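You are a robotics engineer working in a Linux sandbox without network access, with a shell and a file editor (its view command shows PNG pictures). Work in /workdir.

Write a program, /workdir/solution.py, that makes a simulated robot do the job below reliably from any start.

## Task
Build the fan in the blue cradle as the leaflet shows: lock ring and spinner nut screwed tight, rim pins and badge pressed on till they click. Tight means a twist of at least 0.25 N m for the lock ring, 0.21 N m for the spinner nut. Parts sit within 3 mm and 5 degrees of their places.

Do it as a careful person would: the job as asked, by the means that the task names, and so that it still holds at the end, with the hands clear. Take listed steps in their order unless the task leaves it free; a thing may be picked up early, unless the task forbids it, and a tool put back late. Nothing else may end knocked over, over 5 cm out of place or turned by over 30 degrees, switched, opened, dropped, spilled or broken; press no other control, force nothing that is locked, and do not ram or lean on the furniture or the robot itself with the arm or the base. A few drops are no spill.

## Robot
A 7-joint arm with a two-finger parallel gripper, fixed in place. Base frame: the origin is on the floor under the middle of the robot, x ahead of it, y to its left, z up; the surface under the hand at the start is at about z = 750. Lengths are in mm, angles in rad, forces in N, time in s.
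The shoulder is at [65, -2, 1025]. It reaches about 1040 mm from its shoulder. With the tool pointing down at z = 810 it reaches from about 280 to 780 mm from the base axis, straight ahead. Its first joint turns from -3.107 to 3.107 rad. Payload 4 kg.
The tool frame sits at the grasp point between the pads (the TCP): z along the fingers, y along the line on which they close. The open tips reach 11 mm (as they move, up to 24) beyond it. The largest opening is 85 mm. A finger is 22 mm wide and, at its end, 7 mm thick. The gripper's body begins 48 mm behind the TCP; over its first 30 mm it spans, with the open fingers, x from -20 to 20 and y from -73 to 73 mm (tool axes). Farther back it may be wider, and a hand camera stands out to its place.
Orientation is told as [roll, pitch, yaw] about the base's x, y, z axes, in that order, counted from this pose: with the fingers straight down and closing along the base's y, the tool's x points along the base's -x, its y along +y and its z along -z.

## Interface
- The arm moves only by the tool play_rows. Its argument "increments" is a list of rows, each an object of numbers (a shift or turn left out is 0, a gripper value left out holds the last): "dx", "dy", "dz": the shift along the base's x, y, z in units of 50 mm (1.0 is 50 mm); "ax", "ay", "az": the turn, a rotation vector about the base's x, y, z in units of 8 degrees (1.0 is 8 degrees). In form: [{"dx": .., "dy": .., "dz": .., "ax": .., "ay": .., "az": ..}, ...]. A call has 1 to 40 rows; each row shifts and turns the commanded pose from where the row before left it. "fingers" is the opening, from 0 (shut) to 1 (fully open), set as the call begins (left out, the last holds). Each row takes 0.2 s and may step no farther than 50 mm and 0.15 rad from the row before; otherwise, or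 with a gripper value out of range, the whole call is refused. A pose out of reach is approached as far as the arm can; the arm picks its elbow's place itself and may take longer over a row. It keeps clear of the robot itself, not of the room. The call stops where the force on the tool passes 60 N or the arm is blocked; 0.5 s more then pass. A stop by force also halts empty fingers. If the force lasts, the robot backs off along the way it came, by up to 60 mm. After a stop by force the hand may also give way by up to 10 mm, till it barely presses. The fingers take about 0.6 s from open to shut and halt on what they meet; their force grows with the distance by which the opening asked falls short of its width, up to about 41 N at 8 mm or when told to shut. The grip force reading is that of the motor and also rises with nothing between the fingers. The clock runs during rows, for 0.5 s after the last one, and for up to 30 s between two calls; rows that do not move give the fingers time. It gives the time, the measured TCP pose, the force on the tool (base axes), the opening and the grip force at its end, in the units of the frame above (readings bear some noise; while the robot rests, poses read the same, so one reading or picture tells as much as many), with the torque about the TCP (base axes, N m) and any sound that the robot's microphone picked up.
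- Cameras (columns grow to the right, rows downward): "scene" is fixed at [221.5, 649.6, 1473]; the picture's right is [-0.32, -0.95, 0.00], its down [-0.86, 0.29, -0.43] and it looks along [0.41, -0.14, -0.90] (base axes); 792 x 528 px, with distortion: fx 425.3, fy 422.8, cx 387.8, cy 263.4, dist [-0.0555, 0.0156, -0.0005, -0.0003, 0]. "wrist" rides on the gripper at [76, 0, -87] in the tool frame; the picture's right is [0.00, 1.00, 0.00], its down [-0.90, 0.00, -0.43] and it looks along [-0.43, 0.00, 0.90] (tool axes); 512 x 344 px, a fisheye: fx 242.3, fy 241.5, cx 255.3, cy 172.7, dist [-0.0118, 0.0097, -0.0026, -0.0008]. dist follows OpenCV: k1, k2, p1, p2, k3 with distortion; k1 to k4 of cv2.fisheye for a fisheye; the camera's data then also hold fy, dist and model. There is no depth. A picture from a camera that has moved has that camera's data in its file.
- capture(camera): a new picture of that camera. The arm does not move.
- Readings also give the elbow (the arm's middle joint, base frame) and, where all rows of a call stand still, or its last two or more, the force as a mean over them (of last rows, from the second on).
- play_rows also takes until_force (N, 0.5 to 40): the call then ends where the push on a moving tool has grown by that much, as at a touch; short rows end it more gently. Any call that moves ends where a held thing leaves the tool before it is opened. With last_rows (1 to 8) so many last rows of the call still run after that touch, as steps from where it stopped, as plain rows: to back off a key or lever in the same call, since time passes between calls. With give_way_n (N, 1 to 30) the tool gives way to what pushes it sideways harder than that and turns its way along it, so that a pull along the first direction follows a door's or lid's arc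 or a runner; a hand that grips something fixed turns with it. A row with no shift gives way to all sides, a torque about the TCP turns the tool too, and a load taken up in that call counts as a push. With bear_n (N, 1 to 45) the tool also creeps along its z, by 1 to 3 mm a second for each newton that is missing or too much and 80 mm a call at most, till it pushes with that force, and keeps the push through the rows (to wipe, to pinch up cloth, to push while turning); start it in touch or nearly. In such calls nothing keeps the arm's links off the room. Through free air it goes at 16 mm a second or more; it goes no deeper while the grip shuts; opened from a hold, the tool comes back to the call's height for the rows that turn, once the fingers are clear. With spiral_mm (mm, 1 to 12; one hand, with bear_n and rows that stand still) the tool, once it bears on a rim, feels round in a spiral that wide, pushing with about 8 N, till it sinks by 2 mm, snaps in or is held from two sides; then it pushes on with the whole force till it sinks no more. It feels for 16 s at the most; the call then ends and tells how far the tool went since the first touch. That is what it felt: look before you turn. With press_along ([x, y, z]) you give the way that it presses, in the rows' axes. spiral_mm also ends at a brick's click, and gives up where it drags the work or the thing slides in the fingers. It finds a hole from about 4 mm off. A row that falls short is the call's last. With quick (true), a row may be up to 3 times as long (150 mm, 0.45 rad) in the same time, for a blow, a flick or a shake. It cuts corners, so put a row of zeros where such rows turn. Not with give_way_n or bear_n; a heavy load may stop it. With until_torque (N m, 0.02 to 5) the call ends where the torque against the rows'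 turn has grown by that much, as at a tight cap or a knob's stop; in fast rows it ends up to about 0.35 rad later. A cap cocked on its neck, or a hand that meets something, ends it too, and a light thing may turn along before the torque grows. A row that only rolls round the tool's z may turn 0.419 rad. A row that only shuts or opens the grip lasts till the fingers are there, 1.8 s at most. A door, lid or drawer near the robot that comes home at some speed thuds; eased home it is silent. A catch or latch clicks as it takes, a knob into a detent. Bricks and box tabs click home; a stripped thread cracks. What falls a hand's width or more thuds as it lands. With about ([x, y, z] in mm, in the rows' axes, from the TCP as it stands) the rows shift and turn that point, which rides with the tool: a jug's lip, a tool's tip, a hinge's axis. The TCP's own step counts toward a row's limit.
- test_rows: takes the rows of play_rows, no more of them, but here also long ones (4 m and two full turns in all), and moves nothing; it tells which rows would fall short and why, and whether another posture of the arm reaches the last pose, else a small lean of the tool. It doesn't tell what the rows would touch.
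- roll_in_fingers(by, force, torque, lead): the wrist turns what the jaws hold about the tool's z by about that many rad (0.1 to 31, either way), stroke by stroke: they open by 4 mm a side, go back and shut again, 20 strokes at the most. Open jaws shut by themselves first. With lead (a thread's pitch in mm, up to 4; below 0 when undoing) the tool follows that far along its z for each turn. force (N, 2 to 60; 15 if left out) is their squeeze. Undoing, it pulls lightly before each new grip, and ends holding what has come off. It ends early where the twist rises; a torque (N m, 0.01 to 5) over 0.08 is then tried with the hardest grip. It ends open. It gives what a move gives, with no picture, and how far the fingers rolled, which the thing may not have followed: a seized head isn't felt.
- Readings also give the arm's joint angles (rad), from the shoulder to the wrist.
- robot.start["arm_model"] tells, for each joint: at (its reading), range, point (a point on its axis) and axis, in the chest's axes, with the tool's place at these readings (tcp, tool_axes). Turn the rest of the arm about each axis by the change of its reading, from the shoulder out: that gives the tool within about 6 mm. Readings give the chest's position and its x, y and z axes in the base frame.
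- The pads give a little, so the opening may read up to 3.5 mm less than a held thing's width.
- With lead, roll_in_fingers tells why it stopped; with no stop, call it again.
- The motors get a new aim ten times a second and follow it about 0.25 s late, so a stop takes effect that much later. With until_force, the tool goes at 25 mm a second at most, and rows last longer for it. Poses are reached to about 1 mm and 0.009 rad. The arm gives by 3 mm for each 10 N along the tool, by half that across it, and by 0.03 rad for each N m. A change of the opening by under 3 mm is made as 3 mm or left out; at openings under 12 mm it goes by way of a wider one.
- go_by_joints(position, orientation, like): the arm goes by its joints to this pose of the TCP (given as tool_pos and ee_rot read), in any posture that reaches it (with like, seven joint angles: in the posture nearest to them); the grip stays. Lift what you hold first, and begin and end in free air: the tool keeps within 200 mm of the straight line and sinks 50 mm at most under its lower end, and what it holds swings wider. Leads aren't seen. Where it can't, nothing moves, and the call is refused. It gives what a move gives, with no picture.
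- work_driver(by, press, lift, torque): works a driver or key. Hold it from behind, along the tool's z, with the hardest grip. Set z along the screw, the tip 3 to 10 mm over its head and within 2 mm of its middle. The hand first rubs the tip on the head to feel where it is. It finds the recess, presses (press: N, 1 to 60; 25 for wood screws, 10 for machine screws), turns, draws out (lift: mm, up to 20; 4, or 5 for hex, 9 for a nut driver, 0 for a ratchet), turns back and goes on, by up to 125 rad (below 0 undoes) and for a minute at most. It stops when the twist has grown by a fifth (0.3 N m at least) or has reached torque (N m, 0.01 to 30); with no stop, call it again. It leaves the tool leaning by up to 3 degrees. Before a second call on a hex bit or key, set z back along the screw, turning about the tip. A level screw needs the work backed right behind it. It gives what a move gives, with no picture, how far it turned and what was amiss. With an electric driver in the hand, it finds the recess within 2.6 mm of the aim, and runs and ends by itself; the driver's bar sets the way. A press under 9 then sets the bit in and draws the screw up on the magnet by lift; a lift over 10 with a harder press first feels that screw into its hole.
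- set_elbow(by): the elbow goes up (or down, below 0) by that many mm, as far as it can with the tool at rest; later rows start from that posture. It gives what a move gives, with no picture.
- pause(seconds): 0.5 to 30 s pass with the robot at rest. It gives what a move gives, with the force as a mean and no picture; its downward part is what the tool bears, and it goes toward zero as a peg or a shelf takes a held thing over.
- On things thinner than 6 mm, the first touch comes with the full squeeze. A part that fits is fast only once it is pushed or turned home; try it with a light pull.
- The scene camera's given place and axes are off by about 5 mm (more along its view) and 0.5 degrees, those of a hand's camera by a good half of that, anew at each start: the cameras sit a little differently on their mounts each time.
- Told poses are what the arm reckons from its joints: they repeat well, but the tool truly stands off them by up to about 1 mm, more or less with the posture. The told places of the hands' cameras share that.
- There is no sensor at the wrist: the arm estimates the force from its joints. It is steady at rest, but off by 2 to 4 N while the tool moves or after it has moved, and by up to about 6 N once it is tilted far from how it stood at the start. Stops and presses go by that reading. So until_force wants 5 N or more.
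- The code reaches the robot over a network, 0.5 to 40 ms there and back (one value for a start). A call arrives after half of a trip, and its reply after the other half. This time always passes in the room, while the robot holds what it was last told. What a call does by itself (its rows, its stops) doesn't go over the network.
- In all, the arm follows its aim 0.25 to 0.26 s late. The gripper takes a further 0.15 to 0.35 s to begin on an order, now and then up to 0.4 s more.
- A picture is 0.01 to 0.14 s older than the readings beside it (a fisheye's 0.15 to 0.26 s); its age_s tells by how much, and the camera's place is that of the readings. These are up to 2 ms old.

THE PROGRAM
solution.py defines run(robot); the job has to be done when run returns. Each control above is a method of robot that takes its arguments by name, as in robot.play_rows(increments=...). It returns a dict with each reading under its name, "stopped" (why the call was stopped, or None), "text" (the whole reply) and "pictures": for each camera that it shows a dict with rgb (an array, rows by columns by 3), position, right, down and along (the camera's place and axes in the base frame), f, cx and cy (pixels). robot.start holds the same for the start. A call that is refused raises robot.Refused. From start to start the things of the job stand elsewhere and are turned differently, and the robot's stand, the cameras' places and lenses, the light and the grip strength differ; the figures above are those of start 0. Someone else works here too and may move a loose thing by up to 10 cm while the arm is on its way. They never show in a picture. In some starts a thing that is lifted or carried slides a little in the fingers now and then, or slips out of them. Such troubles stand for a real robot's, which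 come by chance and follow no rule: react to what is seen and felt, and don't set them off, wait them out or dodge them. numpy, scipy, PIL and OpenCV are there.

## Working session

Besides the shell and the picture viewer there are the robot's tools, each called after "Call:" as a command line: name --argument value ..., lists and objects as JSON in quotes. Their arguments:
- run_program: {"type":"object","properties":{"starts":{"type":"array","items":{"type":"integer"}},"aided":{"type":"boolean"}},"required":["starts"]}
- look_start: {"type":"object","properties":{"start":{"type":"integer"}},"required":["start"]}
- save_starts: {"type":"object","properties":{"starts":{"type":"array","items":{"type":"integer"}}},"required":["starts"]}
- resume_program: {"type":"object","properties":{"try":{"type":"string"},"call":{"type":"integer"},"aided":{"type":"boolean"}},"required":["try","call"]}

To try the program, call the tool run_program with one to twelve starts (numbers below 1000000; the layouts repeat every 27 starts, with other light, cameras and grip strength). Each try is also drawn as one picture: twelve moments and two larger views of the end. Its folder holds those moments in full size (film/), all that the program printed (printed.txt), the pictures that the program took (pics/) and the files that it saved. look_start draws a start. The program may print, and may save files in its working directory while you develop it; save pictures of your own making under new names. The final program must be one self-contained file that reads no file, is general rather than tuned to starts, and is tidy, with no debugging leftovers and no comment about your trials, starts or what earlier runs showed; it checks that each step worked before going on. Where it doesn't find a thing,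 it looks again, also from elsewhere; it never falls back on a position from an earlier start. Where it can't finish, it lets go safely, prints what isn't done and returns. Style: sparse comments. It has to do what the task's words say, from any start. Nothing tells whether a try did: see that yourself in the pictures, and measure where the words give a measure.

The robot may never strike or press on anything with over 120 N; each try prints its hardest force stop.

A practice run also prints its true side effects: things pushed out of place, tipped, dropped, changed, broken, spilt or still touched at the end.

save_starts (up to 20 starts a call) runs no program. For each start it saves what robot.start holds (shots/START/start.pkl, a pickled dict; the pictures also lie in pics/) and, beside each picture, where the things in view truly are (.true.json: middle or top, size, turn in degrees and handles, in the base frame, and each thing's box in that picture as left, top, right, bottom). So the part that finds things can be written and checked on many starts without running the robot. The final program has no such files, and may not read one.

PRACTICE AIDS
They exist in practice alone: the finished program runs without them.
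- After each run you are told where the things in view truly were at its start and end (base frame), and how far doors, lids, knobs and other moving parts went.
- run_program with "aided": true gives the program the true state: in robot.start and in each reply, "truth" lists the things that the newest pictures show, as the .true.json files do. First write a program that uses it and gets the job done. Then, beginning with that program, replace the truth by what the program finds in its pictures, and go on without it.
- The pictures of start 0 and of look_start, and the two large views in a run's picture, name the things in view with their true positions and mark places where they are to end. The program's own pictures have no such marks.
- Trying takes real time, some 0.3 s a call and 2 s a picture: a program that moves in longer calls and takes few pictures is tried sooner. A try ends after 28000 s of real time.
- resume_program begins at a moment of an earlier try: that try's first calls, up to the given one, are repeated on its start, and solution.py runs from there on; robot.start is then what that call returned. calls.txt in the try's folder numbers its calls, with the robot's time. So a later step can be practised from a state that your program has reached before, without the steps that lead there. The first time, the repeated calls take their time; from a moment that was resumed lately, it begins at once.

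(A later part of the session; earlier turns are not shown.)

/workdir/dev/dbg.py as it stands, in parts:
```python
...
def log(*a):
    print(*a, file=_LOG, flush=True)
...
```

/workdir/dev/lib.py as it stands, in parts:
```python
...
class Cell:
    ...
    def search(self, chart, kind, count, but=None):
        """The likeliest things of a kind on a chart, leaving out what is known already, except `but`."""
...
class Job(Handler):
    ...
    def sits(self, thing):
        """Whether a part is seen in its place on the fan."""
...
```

```bash
cd /workdir && n=$(grep -n "STEP slide_onshaftcollar" runs/062_start77/log.txt | head -1 | cut -d: -f1); sed -n "$((n)),$((n+75))p" runs/062_start77/log.txt | grep -v "^plan" | sed -E 's/ m\[[^]]*\]//; s/ q\[[^]]*\]//' | cut -c1-150
```

```text
>> STEP slide_onshaftcollar t 748.3
  #384 play1 {'fingers': 0.35} t749.7 p[410.5, 469.0, 919.8] f[-1.95, 0.06, -0.23] w30.5 g0.0 
  #385 play9  t752.0 p[422.1, 238.9, 816.2] f[-0.7, -0.5, 0.6] w30.5 g0.1 
  seen shaft collar@[-154.8 -169.5    0. ]y0t0 q0.96 moved [-0.38  0.1 ]
  #388 play1  t753.8 p[421.5, 239.1, 798.4] f[-1.4, -0.4, -0.1] w30.5 g0.1 
  #389 play8 {'until_force': 7} t755.9 p[421.5, 239.0, 775.7] f[-0.6, 0.7, 1.1] w30.5 g0.0 
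  #390 play1 {'fingers': 0.0} t757.2 p[421.6, 239.0, 775.7] f[-0.56, 0.5, 1.13] w17.1 g39.6 
  #391 play3  t758.3 p[421.6, 239.1, 815.7] f[-0.8, -0.4, -0.5] w17.1 g39.3 
  #392 play9  t760.6 p[410.8, 468.7, 926.9] f[-0.6, -0.1, 0.1] w17.1 g39.7 
  fit shaft collar at [  0.1  -0.1 152.1] d[ 0.  -0.3  0.9] r[-0.    0.04 -0.  ] q0.60 -> s49
   check_hold shaft collar -> True changed 0.7 
   HOLD shaft collar truth-believed (tool) [-1.2 -0.1 -0.3] tilt 0 vs 0 
  #395 play1  t762.4 p[410.6, 468.1, 927.3] f[-0.9, 0.0, 0.4] w17.1 g39.6 
  #396 play2 {'until_force': 8} t763.4 p[410.6, 467.9, 915.4] f[-0.3, -1.8, 1.2] w17.1 g40.2 
  #397 play1  t764.1 p[410.7, 468.3, 914.4] f[-1.1, -1.1, 1.8] w17.1 g39.6 
  #398 play39 {'until_force': 6.0} t772.4 p[410.9, 468.8, 865.8] f[-1.7, -1.5, 4.8] w17.1 g39.3 
lower([-0.1  0.2 90. ] 46.00) -> True [0.0s]
put_on(shaft collar [0.   0.52 1.05 1.57 2.09 2.62 3.14 3.67 4.19 4.71 5.24 5.76] 0.00) -> shaft collar@[-154.8 -169.5    0. ]y0t0 [0.2s]
  #399 play1 {'fingers': 0.22} t774.0 p[410.7, 468.5, 864.3] f[-1.3, -0.7, 2.44] w17.1 g7.1 
  #400 play1 {'fingers': 0.35} t775.1 p[410.6, 468.5, 863.2] f[-0.63, 0.01, 1.04] w30.0 g0.1 
  #401 play5  t776.6 p[411.0, 467.9, 934.0] f[-0.4, -0.4, 0.4] w30.0 g0.0 
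  #402 play1 {'fingers': 1.0} t778.1 p[410.8, 468.5, 933.8] f[-0.32, -0.55, 0.28] w85.1 g0.2 
  #403 play7  t780.0 p[411.7, 468.5, 920.3] f[-1.7, -0.3, 0.6] w85.1 g0.0 
  #406 play12  t784.0 p[411.5, 468.5, 920.2] f[-1.6, -0.4, 0.5] w85.1 g0.0 
  fit shaft collar at [-0.5 -0.  87.5] d[-0.83 -0.3  -2.63] r[-0.09  0.18 -0.  ] q0.50 -> s50
inspect(shaft collar@[ 0.3  0.3 90.1]y0t0) -> 0.50 [0.1s]
sits(shaft collar@[ 0.3  0.3 90.1]y0t0) -> False [0.1s]
  #409 play2  t785.9 p[411.2, 468.3, 920.7] f[-0.8, 0.2, 0.6] w85.1 g0.1 
  #412 play13  t790.1 p[411.6, 468.2, 919.9] f[-1.2, -1.3, 0.4] w85.1 g0.1 
  fit shaft collar at [-0.5 -0.1 87.2] d[ 0.01 -0.07 -0.24] r[-0.12  0.16  0.  ] q0.51 -> s51
inspect(shaft collar@[-0.5 -0.  87.5]y0t0) -> 0.51 [0.1s]
sits(shaft collar@[-0.5 -0.  87.5]y0t0) -> False [0.1s]
confirm(shaft collar@[ 0.3  0.3 90.1]y0t0) TROUBLE the shaft collar does not sit in its place
recover() -> None [0.0s]
>> STEP slide_onshaftcollar t 792.1
  #416 play1 {'fingers': 0.35} t793.5 p[411.4, 468.2, 919.8] f[-1.23, -1.2, 0.25] w29.7 g0.0 
  #417 play4  t794.8 p[410.2, 468.2, 904.0] f[-1.3, -0.4, 1.1] w29.7 g0.1 
  fit shaft collar at [ 0.1 -0.1 87.2] d[ 0.67 -0.   -0.04] r[0. 0. 0.] q0.45 -> s52
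  #420 play1  t796.6 p[411.2, 468.3, 885.7] f[-0.3, -0.2, -0.2] w29.7 g0.1 
  #421 play8 {'until_force': 7} t798.7 p[410.8, 468.1, 862.2] f[-0.7, 0.0, 1.3] w29.7 g0.1 
  #422 play1 {'fingers': 0.0} t799.8 p[410.9, 468.3, 864.4] f[-1.03, -0.76, 1.8] w17.6 g40.2 
  #423 play3  t800.9 p[410.5, 468.5, 903.5] f[-0.9, -0.2, -1.1] w17.6 g39.9 
  #424 play5  t802.4 p[410.4, 468.6, 929.1] f[-0.9, 0.7, 0.4] w17.6 g39.6 
  fit shaft collar at [ -0.    0.4 153.9] d[-0.05 -0.16  2.01] r[-0.01  0.01 -0.  ] q0.63 -> s53
   check_hold shaft collar -> True changed 2.0 ADOPTED
   HOLD shaft collar truth-believed (tool) [-0.8 -0.2 -1.1] tilt 0 vs 0 
  #427 play1  t804.2 p[410.5, 468.5, 926.9] f[-0.5, 0.0, -0.3] w17.6 g39.3 
  #428 play2 {'until_force': 8} t805.2 p[410.4, 468.6, 914.6] f[-1.1, -0.3, 1.6] w17.6 g40.4 
  #429 play1  t805.9 p[410.2, 468.4, 913.4] f[-1.5, 0.1, 0.6] w17.6 g39.8 
  #430 play39 {'until_force': 6.0} t814.2 p[410.6, 468.4, 864.2] f[-1.8, -1.2, 4.3] w17.6 g39.8 
lower([-0.1  0.2 90. ] 46.00) -> True [0.0s]
put_on(shaft collar [0.   0.52 1.05 1.57 2.09 2.62 3.14 3.67 4.19 4.71 5.24 5.76] 0.00) -> shaft collar@[ 0.1 -0.1 87.2]y0t0 [0.2s]
  #431 play1 {'fingers': 0.22} t815.5 p[410.7, 468.1, 864.0] f[-1.29, -0.97, 4.01] w18.5 g0.0 
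  #432 play1 {'fingers': 0.35} t816.6 p[410.7, 467.8, 862.0] f[-1.1, -0.87, 2.37] w30.5 g0.1 
  #433 play5  t818.1 p[410.6, 468.5, 932.8] f[-0.9, -0.5, -0.5] w30.5 g0.1 
  #434 play1 {'fingers': 1.0} t820.1 p[410.2, 468.7, 932.6] f[-0.73, -0.4, 0.0] w84.8 g0.0 
  #435 play7  t822.0 p[410.2, 468.2, 919.9] f[-0.9, -1.7, 1.7] w84.8 g0.1 
  #438 play12  t825.9 p[410.9, 468.4, 919.1] f[-1.9, -1.0, 0.6] w84.8 g0.1 
  fit shaft collar at [ 0.1 -0.1 87.5] d[ 0.09 -0.38 -1.44] r[-0.17  0.44 -0.  ] q0.51 -> s54
inspect(shaft collar@[ 0.   0.3 88.9]y-30t0) -> 0.51 [0.1s]
sits(shaft collar@[ 0.   0.3 88.9]y-30t0) -> False [0.1s]
  #441 play2  t827.9 p[410.4, 468.3, 919.5] f[-1.3, -0.6, 0.4] w84.8 g0.1 
  #444 play13  t832.1 p[410.4, 468.7, 919.9] f[-0.9, -0.7, 1.0] w84.8 g0.0 
  fit shaft collar at [ 0.2 -0.3 87.7] d[ 0.12 -0.21  0.28] r[-0.25  0.37 -0.  ] q0.53 -> s55
inspect(shaft collar@[ 0.1 -0.1 87.5]y-30t0) -> 0.53 [0.1s]
sits(shaft collar@[ 0.1 -0.1 87.5]y-30t0) -> True [0.1s]
confirm(shaft collar@[ 0.   0.3 88.9]y-30t0) -> None [0.2s]
== checkpoint slide_onshaftcollar call 446 t=833.1
>> STEP slide_onimpeller t 833.1
  #447 play1 {'fingers': 0.59} t834.3 p[410.7, 468.5, 919.8] f[-1.19, -0.21, 0.56] w50.1 g0.0 
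```

```bash
cd /workdir && cat > dev/sits.py <<'E'
import sys,glob,re,collections,numpy as np
D=collections.defaultdict(list)
for pre in sys.argv[1:]:
  for f in sorted(glob.glob(f'runs/{pre}*/log.txt')):
    L=open(f).read().split('\n')
    for i,l in enumerate(L):
        if l.startswith('sits('):
            m=re.search(r'fit (.*) at \[([^\]]*)\].* q([\d.]+)',L[i-2])
            if m: D[m[1]].append([*map(float,m[2].split()),float(m[3])])
np.set_printoptions(precision=2,suppress=True,linewidth=200)
for k,v in D.items():
    v=np.array(v); print(k,len(v),'xy',np.percentile(np.hypot(v[:,0],v[:,1]),[50,90,100]),'z',np.percentile(v[:,2],[0,10,50,90,100]),'q',np.percentile(v[:,3],[0,10,50]))
E
python dev/sits.py 052 056 062; n=$(grep -n "STEP fit_motor" runs/062_start73/log.txt | head -1 | cut -d: -f1); sed -n "$((n)),$((n+26))p" runs/062_start73/log.txt | grep -v "^plan" | sed -E 's/ m\[[^]]*\]//; s/ q\[[^]]*\]//' | cut -c1-150; grep -h "fit motor" -A2 runs/062*/log.txt | grep -B1 -A1 check_hold | grep -v "^--" | sed -E 's/ +/ /g' | paste - - - | cut -c1-230
```

```text
motor 30 xy [1.14 2.12 2.97] z [ 8.7  8.9  9.3  9.9 10.2] q [0.59 0.6  0.65]
rear guard 29 xy [0.57 0.95 1.22] z [68.9  69.26 69.6  70.02 70.1 ] q [0.76 0.77 0.79]
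lock ring 29 xy [0.22 0.46 0.54] z [73.7 73.8 74.2 74.6 74.6] q [0.51 0.56 0.61]
shaft collar 32 xy [0.66 1.08 1.4 ] z [87.2  87.61 88.45 89.87 91.3 ] q [0.4  0.41 0.51]
impeller 29 xy [0.41 0.76 1.28] z [ 99.3   99.7  100.   100.32 100.5 ] q [0.47 0.51 0.56]
spinner nut 28 xy [0.32 0.46 0.76] z [121.5  121.7  122.2  122.66 123.5 ] q [0.33 0.47 0.64]
front guard 28 xy [0.36 0.64 1.12] z [109.8  109.9  110.05 110.2  110.4 ] q [0.85 0.86 0.88]
badge 22 xy [0.44 0.98 1.14] z [168.6 169.2 169.6 170.  170.6] q [0.87 0.88 0.92]
>> STEP fit_motor t 419.0
  #264 play1 {'fingers': 0.59} t420.2 p[174.8, 321.2, 832.2] f[0.55, 1.36, -0.04] w50.4 g0.0 
  #265 play14  t424.3 p[602.7, 265.6, 879.2] f[0.4, -1.5, 1.3] w50.4 g0.1 
  seen motor@[  90.8 -380.1    0. ]y-258t0 q0.86 moved [-0.26 -1.03]
  #268 play1  t426.9 p[603.5, 262.5, 859.8] f[1.7, 0.1, 0.8] w50.4 g0.1 
  #269 play8 {'until_force': 7} t429.0 p[603.5, 262.9, 837.9] f[0.9, -0.8, 0.9] w50.4 g0.1 
  #270 play1 {'fingers': 0.0} t430.6 p[602.6, 262.2, 838.6] f[-0.18, -2.12, 1.81] w26.8 g39.2 
  #271 play3  t431.8 p[603.3, 262.6, 878.1] f[0.9, -0.4, -3.9] w26.8 g38.8 
  #272 play11  t434.8 p[270.2, 466.3, 892.9] f[0.8, 0.6, -3.2] w26.8 g38.9 
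  #273 set_ {'by': 200} t436.0 p[270.5, 466.8, 892.6] f[1.5, -0.9, -3.4] w26.8 g38.4 out of reach, approached as far as the arm can: row 1
  fit motor at [ 0.3  0.5 56.3] d[0.51 0.05 2.26] r[-0.02 -0.25  5.08] q0.49 -> s32
   check_hold motor -> True changed 2.3 ADOPTED
   HOLD motor truth-believed (tool) [-0.6 -0.1  2.3] tilt 0 vs 0 
  #276 play1  t437.9 p[270.5, 465.8, 875.6] f[1.3, 0.5, -4.4] w26.8 g39.0 
  #277 play27 {'until_force': 8} t440.0 p[269.7, 466.5, 871.6] f[0.8, 1.0, -2.4] w26.8 g38.9 stopped in row 8: the force on the tool changed by as muc
  #278 play1  t440.7 p[269.7, 466.5, 876.5] f[0.3, 0.8, -4.8] w26.8 g38.9 
  #279 play1  t441.4 p[271.8, 466.3, 875.5] f[0.9, 0.4, -4.8] w26.8 g39.0 
  #280 play27 {'until_force': 8} t443.5 p[270.9, 466.5, 871.5] f[-0.1, 0.5, -2.8] w26.4 g38.8 stopped in row 8: the force on the tool changed by as mu
  #281 play1  t444.2 p[272.0, 466.2, 876.3] f[0.4, 0.9, -3.2] w26.4 g39.1 
  #282 play1  t445.1 p[270.9, 467.7, 875.3] f[0.6, -0.5, -3.0] w26.4 g38.9 
  #283 play27 {'until_force': 8} t447.4 p[270.6, 467.0, 871.2] f[-0.7, -0.1, -2.5] w26.4 g38.6 stopped in row 9: the force on the tool changed by as m
  #284 play1  t448.2 p[270.9, 467.2, 875.7] f[0.6, -1.2, -4.2] w26.4 g38.5 
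  #285 play1  t448.9 p[269.3, 467.4, 875.7] f[-0.1, -1.2, -4.4] w26.4 g38.7 
  #286 play27 {'until_force': 8} t451.2 p[270.4, 466.7, 871.4] f[0.9, -0.9, -3.5] w26.4 g38.5 stopped in row 9: the force on the tool changed by as mu
  #287 play1  t451.9 p[268.7, 467.3, 876.5] f[0.9, -0.4, -3.0] w26.4 g38.5 
 fit motor at [ 0.9 0.3 54. ] d[-0.33 0.95 -0.04] r[0.3 0.01 0.64] q0.46 -> s33	 check_hold motor -> True changed 1.0 	 HOLD motor truth-believed (tool) [ 0.9 -0.7 0.1] tilt 0 vs 0 
 fit motor at [-0.8 0.1 53.8] d[-0.69 0.46 -0.17] r[0.12 0.15 0.84] q0.60 -> s31	 check_hold motor -> True changed 0.3 	 HOLD motor truth-believed (tool) [ 0.1 -0.3 -0.1] tilt 0 vs 0 
 fit motor at [-1.1 0.5 53.2] d[-0.41 0.11 -0.41] r[0.22 0.07 0.73] q0.59 -> s31	 check_hold motor -> True changed 0.2 	 HOLD motor truth-believed (tool) [-0.9 0.3 -0.5] tilt 0 vs 0 
 fit motor at [-0.8 0.3 53.2] d[-0.13 0.27 -0.54] r[-0.04 -0.03 -0.23] q0.54 -> s32	 check_hold motor -> True changed 0.5 	 HOLD motor truth-believed (tool) [ 0.2 0.5 -0.5] tilt 0 vs 0 
 fit motor at [-0.3 0.6 53.6] d[-0.66 0.52 -0.52] r[0.09 0.15 0.33] q0.52 -> s32	 check_hold motor -> True changed 0.2 	 HOLD motor truth-believed (tool) [-0.5 0.6 0. ] tilt 0 vs 0 
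 fit motor at [-0.3 -0.5 53.1] d[-0.34 0.03 -0.93] r[0.09 0.25 0.07] q0.62 -> s32	 check_hold motor -> True changed 0.2 	 HOLD motor truth-believed (tool) [-0.6 0.3 -0.2] tilt 0 vs 0 
 fit motor at [ 0.5 -0. 55.1] d[-0.7 -0.45 0.47] r[-0.06 0.15 0.69] q0.51 -> s32	 check_hold motor -> True changed 0.4 	 HOLD motor truth-believed (tool) [-1.2 -0.1 -0. ] tilt 0 vs 0 
 fit motor at [ 0.3 0.5 56.3] d[0.51 0.05 2.26] r[-0.02 -0.25 5.08] q0.49 -> s32	 check_hold motor -> True changed 2.3 ADOPTED	 HOLD motor truth-believed (tool) [-0.6 -0.1 2.3] tilt 0 vs 0 
 fit motor at [-0.6 0. 52.9] d[-0.11 0.41 -1.16] r[ 0.19 -0.02 -0.17] q0.65 -> s34	 check_hold motor -> True changed 1.0 	 HOLD motor truth-believed (tool) [0.1 0.3 0.5] tilt 0 vs 0 
 fit motor at [ 0.3 0.6 53.7] d[ 0.1 0.15 -0.31] r[ 0.26 -0.12 -0.74] q0.59 -> s32	 check_hold motor -> True changed 0.2 	 HOLD motor truth-believed (tool) [-0.1 0. -0.2] tilt 1 vs 0 
 fit motor at [-0.4 -0.2 52.9] d[ 0.09 0.03 -0.79] r[ 0.05 -0.08 0.82] q0.59 -> s33	 check_hold motor -> True changed 0.2 	 HOLD motor truth-believed (tool) [ 0.1 0.6 -0.4] tilt 0 vs 0 
 fit motor at [-1. -0.2 54. ] d[-1. 0.33 0.22] r[0.1 0.18 1.29] q0.59 -> s35	 check_hold motor -> True changed 0.2 	 HOLD motor truth-believed (tool) [-0.3 0.5 -0.3] tilt 0 vs 0 
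 fit motor at [ 0.7 -0.2 53.5] d[-0.64 -0.3 -0.16] r[-0.06 0.12 0.35] q0.62 -> s34	 check_hold motor -> True changed 0.4 	 HOLD motor truth-believed (tool) [-0.7 -0.8 -0.4] tilt 0 vs 0 
```

```bash
cd /workdir && n=$(grep -n "STEP slide_onimpeller" runs/062_start63/log.txt | head -1 | cut -d: -f1); sed -n "$((n)),$((n+22))p" runs/062_start63/log.txt | grep -v "^plan" | sed -E 's/ m\[[^]]*\]//; s/ q\[[^]]*\]//' | cut -c1-150;  grep -h "fit impeller" -A2 runs/062*/log.txt | grep -B1 -A1 check_hold | grep -v "^--" | sed -E 's/ +/ /g' | paste - - - | cut -c1-230
```

```text
>> STEP slide_onimpeller t 869.3
  #436 play1 {'fingers': 0.59} t870.5 p[480.7, 325.0, 920.0] f[0.1, 1.29, -1.64] w50.4 g0.0 
  #437 play22  t875.6 p[442.2, 666.7, 827.1] f[0.8, 2.1, -2.2] w50.4 g0.1 
  seen impeller@[217.3 270.8   0. ]y75t0 q0.85 moved [0.75 0.86]
  #440 play1  t877.5 p[442.4, 667.8, 809.8] f[-0.1, 1.3, -1.2] w50.4 g0.0 
  #441 play8 {'until_force': 7} t879.6 p[442.3, 667.9, 786.5] f[0.5, 1.1, -0.2] w50.4 g0.0 
  #442 play1 {'fingers': 0.0} t881.2 p[443.0, 667.6, 788.3] f[0.44, 1.11, 0.75] w41.6 g50.2 
  #443 play3  t883.1 p[442.3, 667.0, 827.8] f[0.7, 2.4, -2.5] w41.6 g49.3 
  #444 play4  t885.3 p[384.2, 552.2, 806.8] f[0.4, 2.8, -2.2] w41.6 g50.0 
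  #445 set_ {'by': 200} t886.7 p[383.9, 552.3, 807.0] f[0.8, 2.8, -2.1] w41.6 g49.0 out of reach, approached as far as the arm can: row 1
  #446 play18 {'until_force': 5} t890.7 p[384.6, 552.3, 788.3] f[0.4, 2.3, -0.9] w41.6 g50.1 stopped in row 17: the force on the tool changed by as mu
  #447 play1 {'fingers': 0.5} t892.2 p[384.7, 552.3, 788.2] f[0.46, 2.41, -1.14] w43.2 g0.0 
  #448 play1 {'fingers': 0.59} t893.3 p[384.7, 552.3, 788.2] f[0.47, 2.4, -1.17] w50.0 g0.1 
  #449 play3  t894.5 p[383.6, 552.5, 828.0] f[1.1, 3.4, -2.8] w50.0 g0.1 
put_down([ 95. 230.   0.]) -> None [0.0s]
  #450 play6  t896.2 p[384.6, 562.2, 824.3] f[-0.8, 0.2, -1.0] w50.0 g0.1 
  seen impeller@[ 94.1 229.7   0. ]y77t0 q0.82 moved [ 0.17 -0.78]
  #453 play1  t898.0 p[384.0, 561.4, 807.2] f[0.0, 0.4, -2.2] w50.4 g0.1 
 fit impeller at [ 0.6 -0.3 148. ] d[-0.05 -0.15 -3.65] r[-0.12 -0.12 0.09] q0.40 -> s51	 check_hold impeller -> False changed 0.2 	 HOLD impeller truth-believed (tool) [-0. 0. 4.5] tilt 4 vs 0 SLID
 fit impeller at [ 0.3 -0.9 151.9] d[ 0.01 0.32 -0.43] r[0.1 0.17 0.28] q0.60 -> s53	 check_hold impeller -> True changed 0.5 	 HOLD impeller truth-believed (tool) [-0. 0. 0.1] tilt 0 vs 0 
 fit impeller at [ -0.1 0.4 150.9] d[ 0.32 -0.01 -0.91] r[0.1 0.24 0.14] q0.73 -> s47	 check_hold impeller -> True changed 0.7 	 HOLD impeller truth-believed (tool) [-0. 0. 0.2] tilt 0 vs 0 
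 fit impeller at [ 0.7 0. 151.7] d[ 0.31 0.75 -0.48] r[0.7 0.21 0.68] q0.63 -> s48	 check_hold impeller -> True changed 0.9 	 HOLD impeller truth-believed (tool) [ 0. 0. -0.3] tilt 1 vs 1 
 fit impeller at [ 0.6 -0.7 152. ] d[ 0.44 -0.12 -0.34] r[-0.19 0.22 -0.16] q0.75 -> s51	 check_hold impeller -> True changed 0.4 	 HOLD impeller truth-believed (tool) [ 0. -0. 0.1] tilt 0 vs 0 
 fit impeller at [ -0.9 0.4 151.2] d[ 0.06 0.99 -0.32] r[0.83 0.18 0.49] q0.51 -> s47	 check_hold impeller -> True changed 1.0 	 HOLD impeller truth-believed (tool) [ 0. 0. -0.8] tilt 1 vs 1 
 fit impeller at [ -1. -0.5 151.4] d[ 0.05 -0.25 -0.29] r[ 0.07 0.14 -0.03] q0.62 -> s50	 check_hold impeller -> True changed 0.8 	 HOLD impeller truth-believed (tool) [ 0. 0. -0.3] tilt 0 vs 0 
 fit impeller at [ -0.5 0.5 151.7] d[ 0.24 0.19 -0.39] r[0.1 0.25 0.29] q0.71 -> s51	 check_hold impeller -> True changed 0.6 	 HOLD impeller truth-believed (tool) [-0. 0. 0.1] tilt 0 vs 0 
 fit impeller at [ 0.1 1. 150.1] d[ 0.4 -0.08 -0.2 ] r[0.31 0.09 0.38] q0.61 -> s51	 check_hold impeller -> True changed 0.2 	 HOLD impeller truth-believed (tool) [ 0. -0. -0.6] tilt 1 vs 0 
 fit impeller at [ 0.5 -0.4 147.5] d[ 0.17 -0.28 -3.81] r[0.06 0.31 0.15] q0.51 -> s52	 check_hold impeller -> True changed 3.8 ADOPTED	 HOLD impeller truth-believed (tool) [ 0. 0. -0.5] tilt 4 vs 0 
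 fit impeller at [ -1.3 0.7 151. ] d[-0.3 0.63 -1. ] r[0.11 0.11 0.33] q0.63 -> s53	 check_hold impeller -> True changed 0.5 	 HOLD impeller truth-believed (tool) [ 0. -0. 0.6] tilt 0 vs 0 
 fit impeller at [ 0.3 0.3 152.4] d[ 0.01 -0.08 -0.66] r[ 0.07 0.25 -0.04] q0.52 -> s58	 check_hold impeller -> True changed 0.5 	 HOLD impeller truth-believed (tool) [-0. 0. -0.4] tilt 1 vs 0 
```

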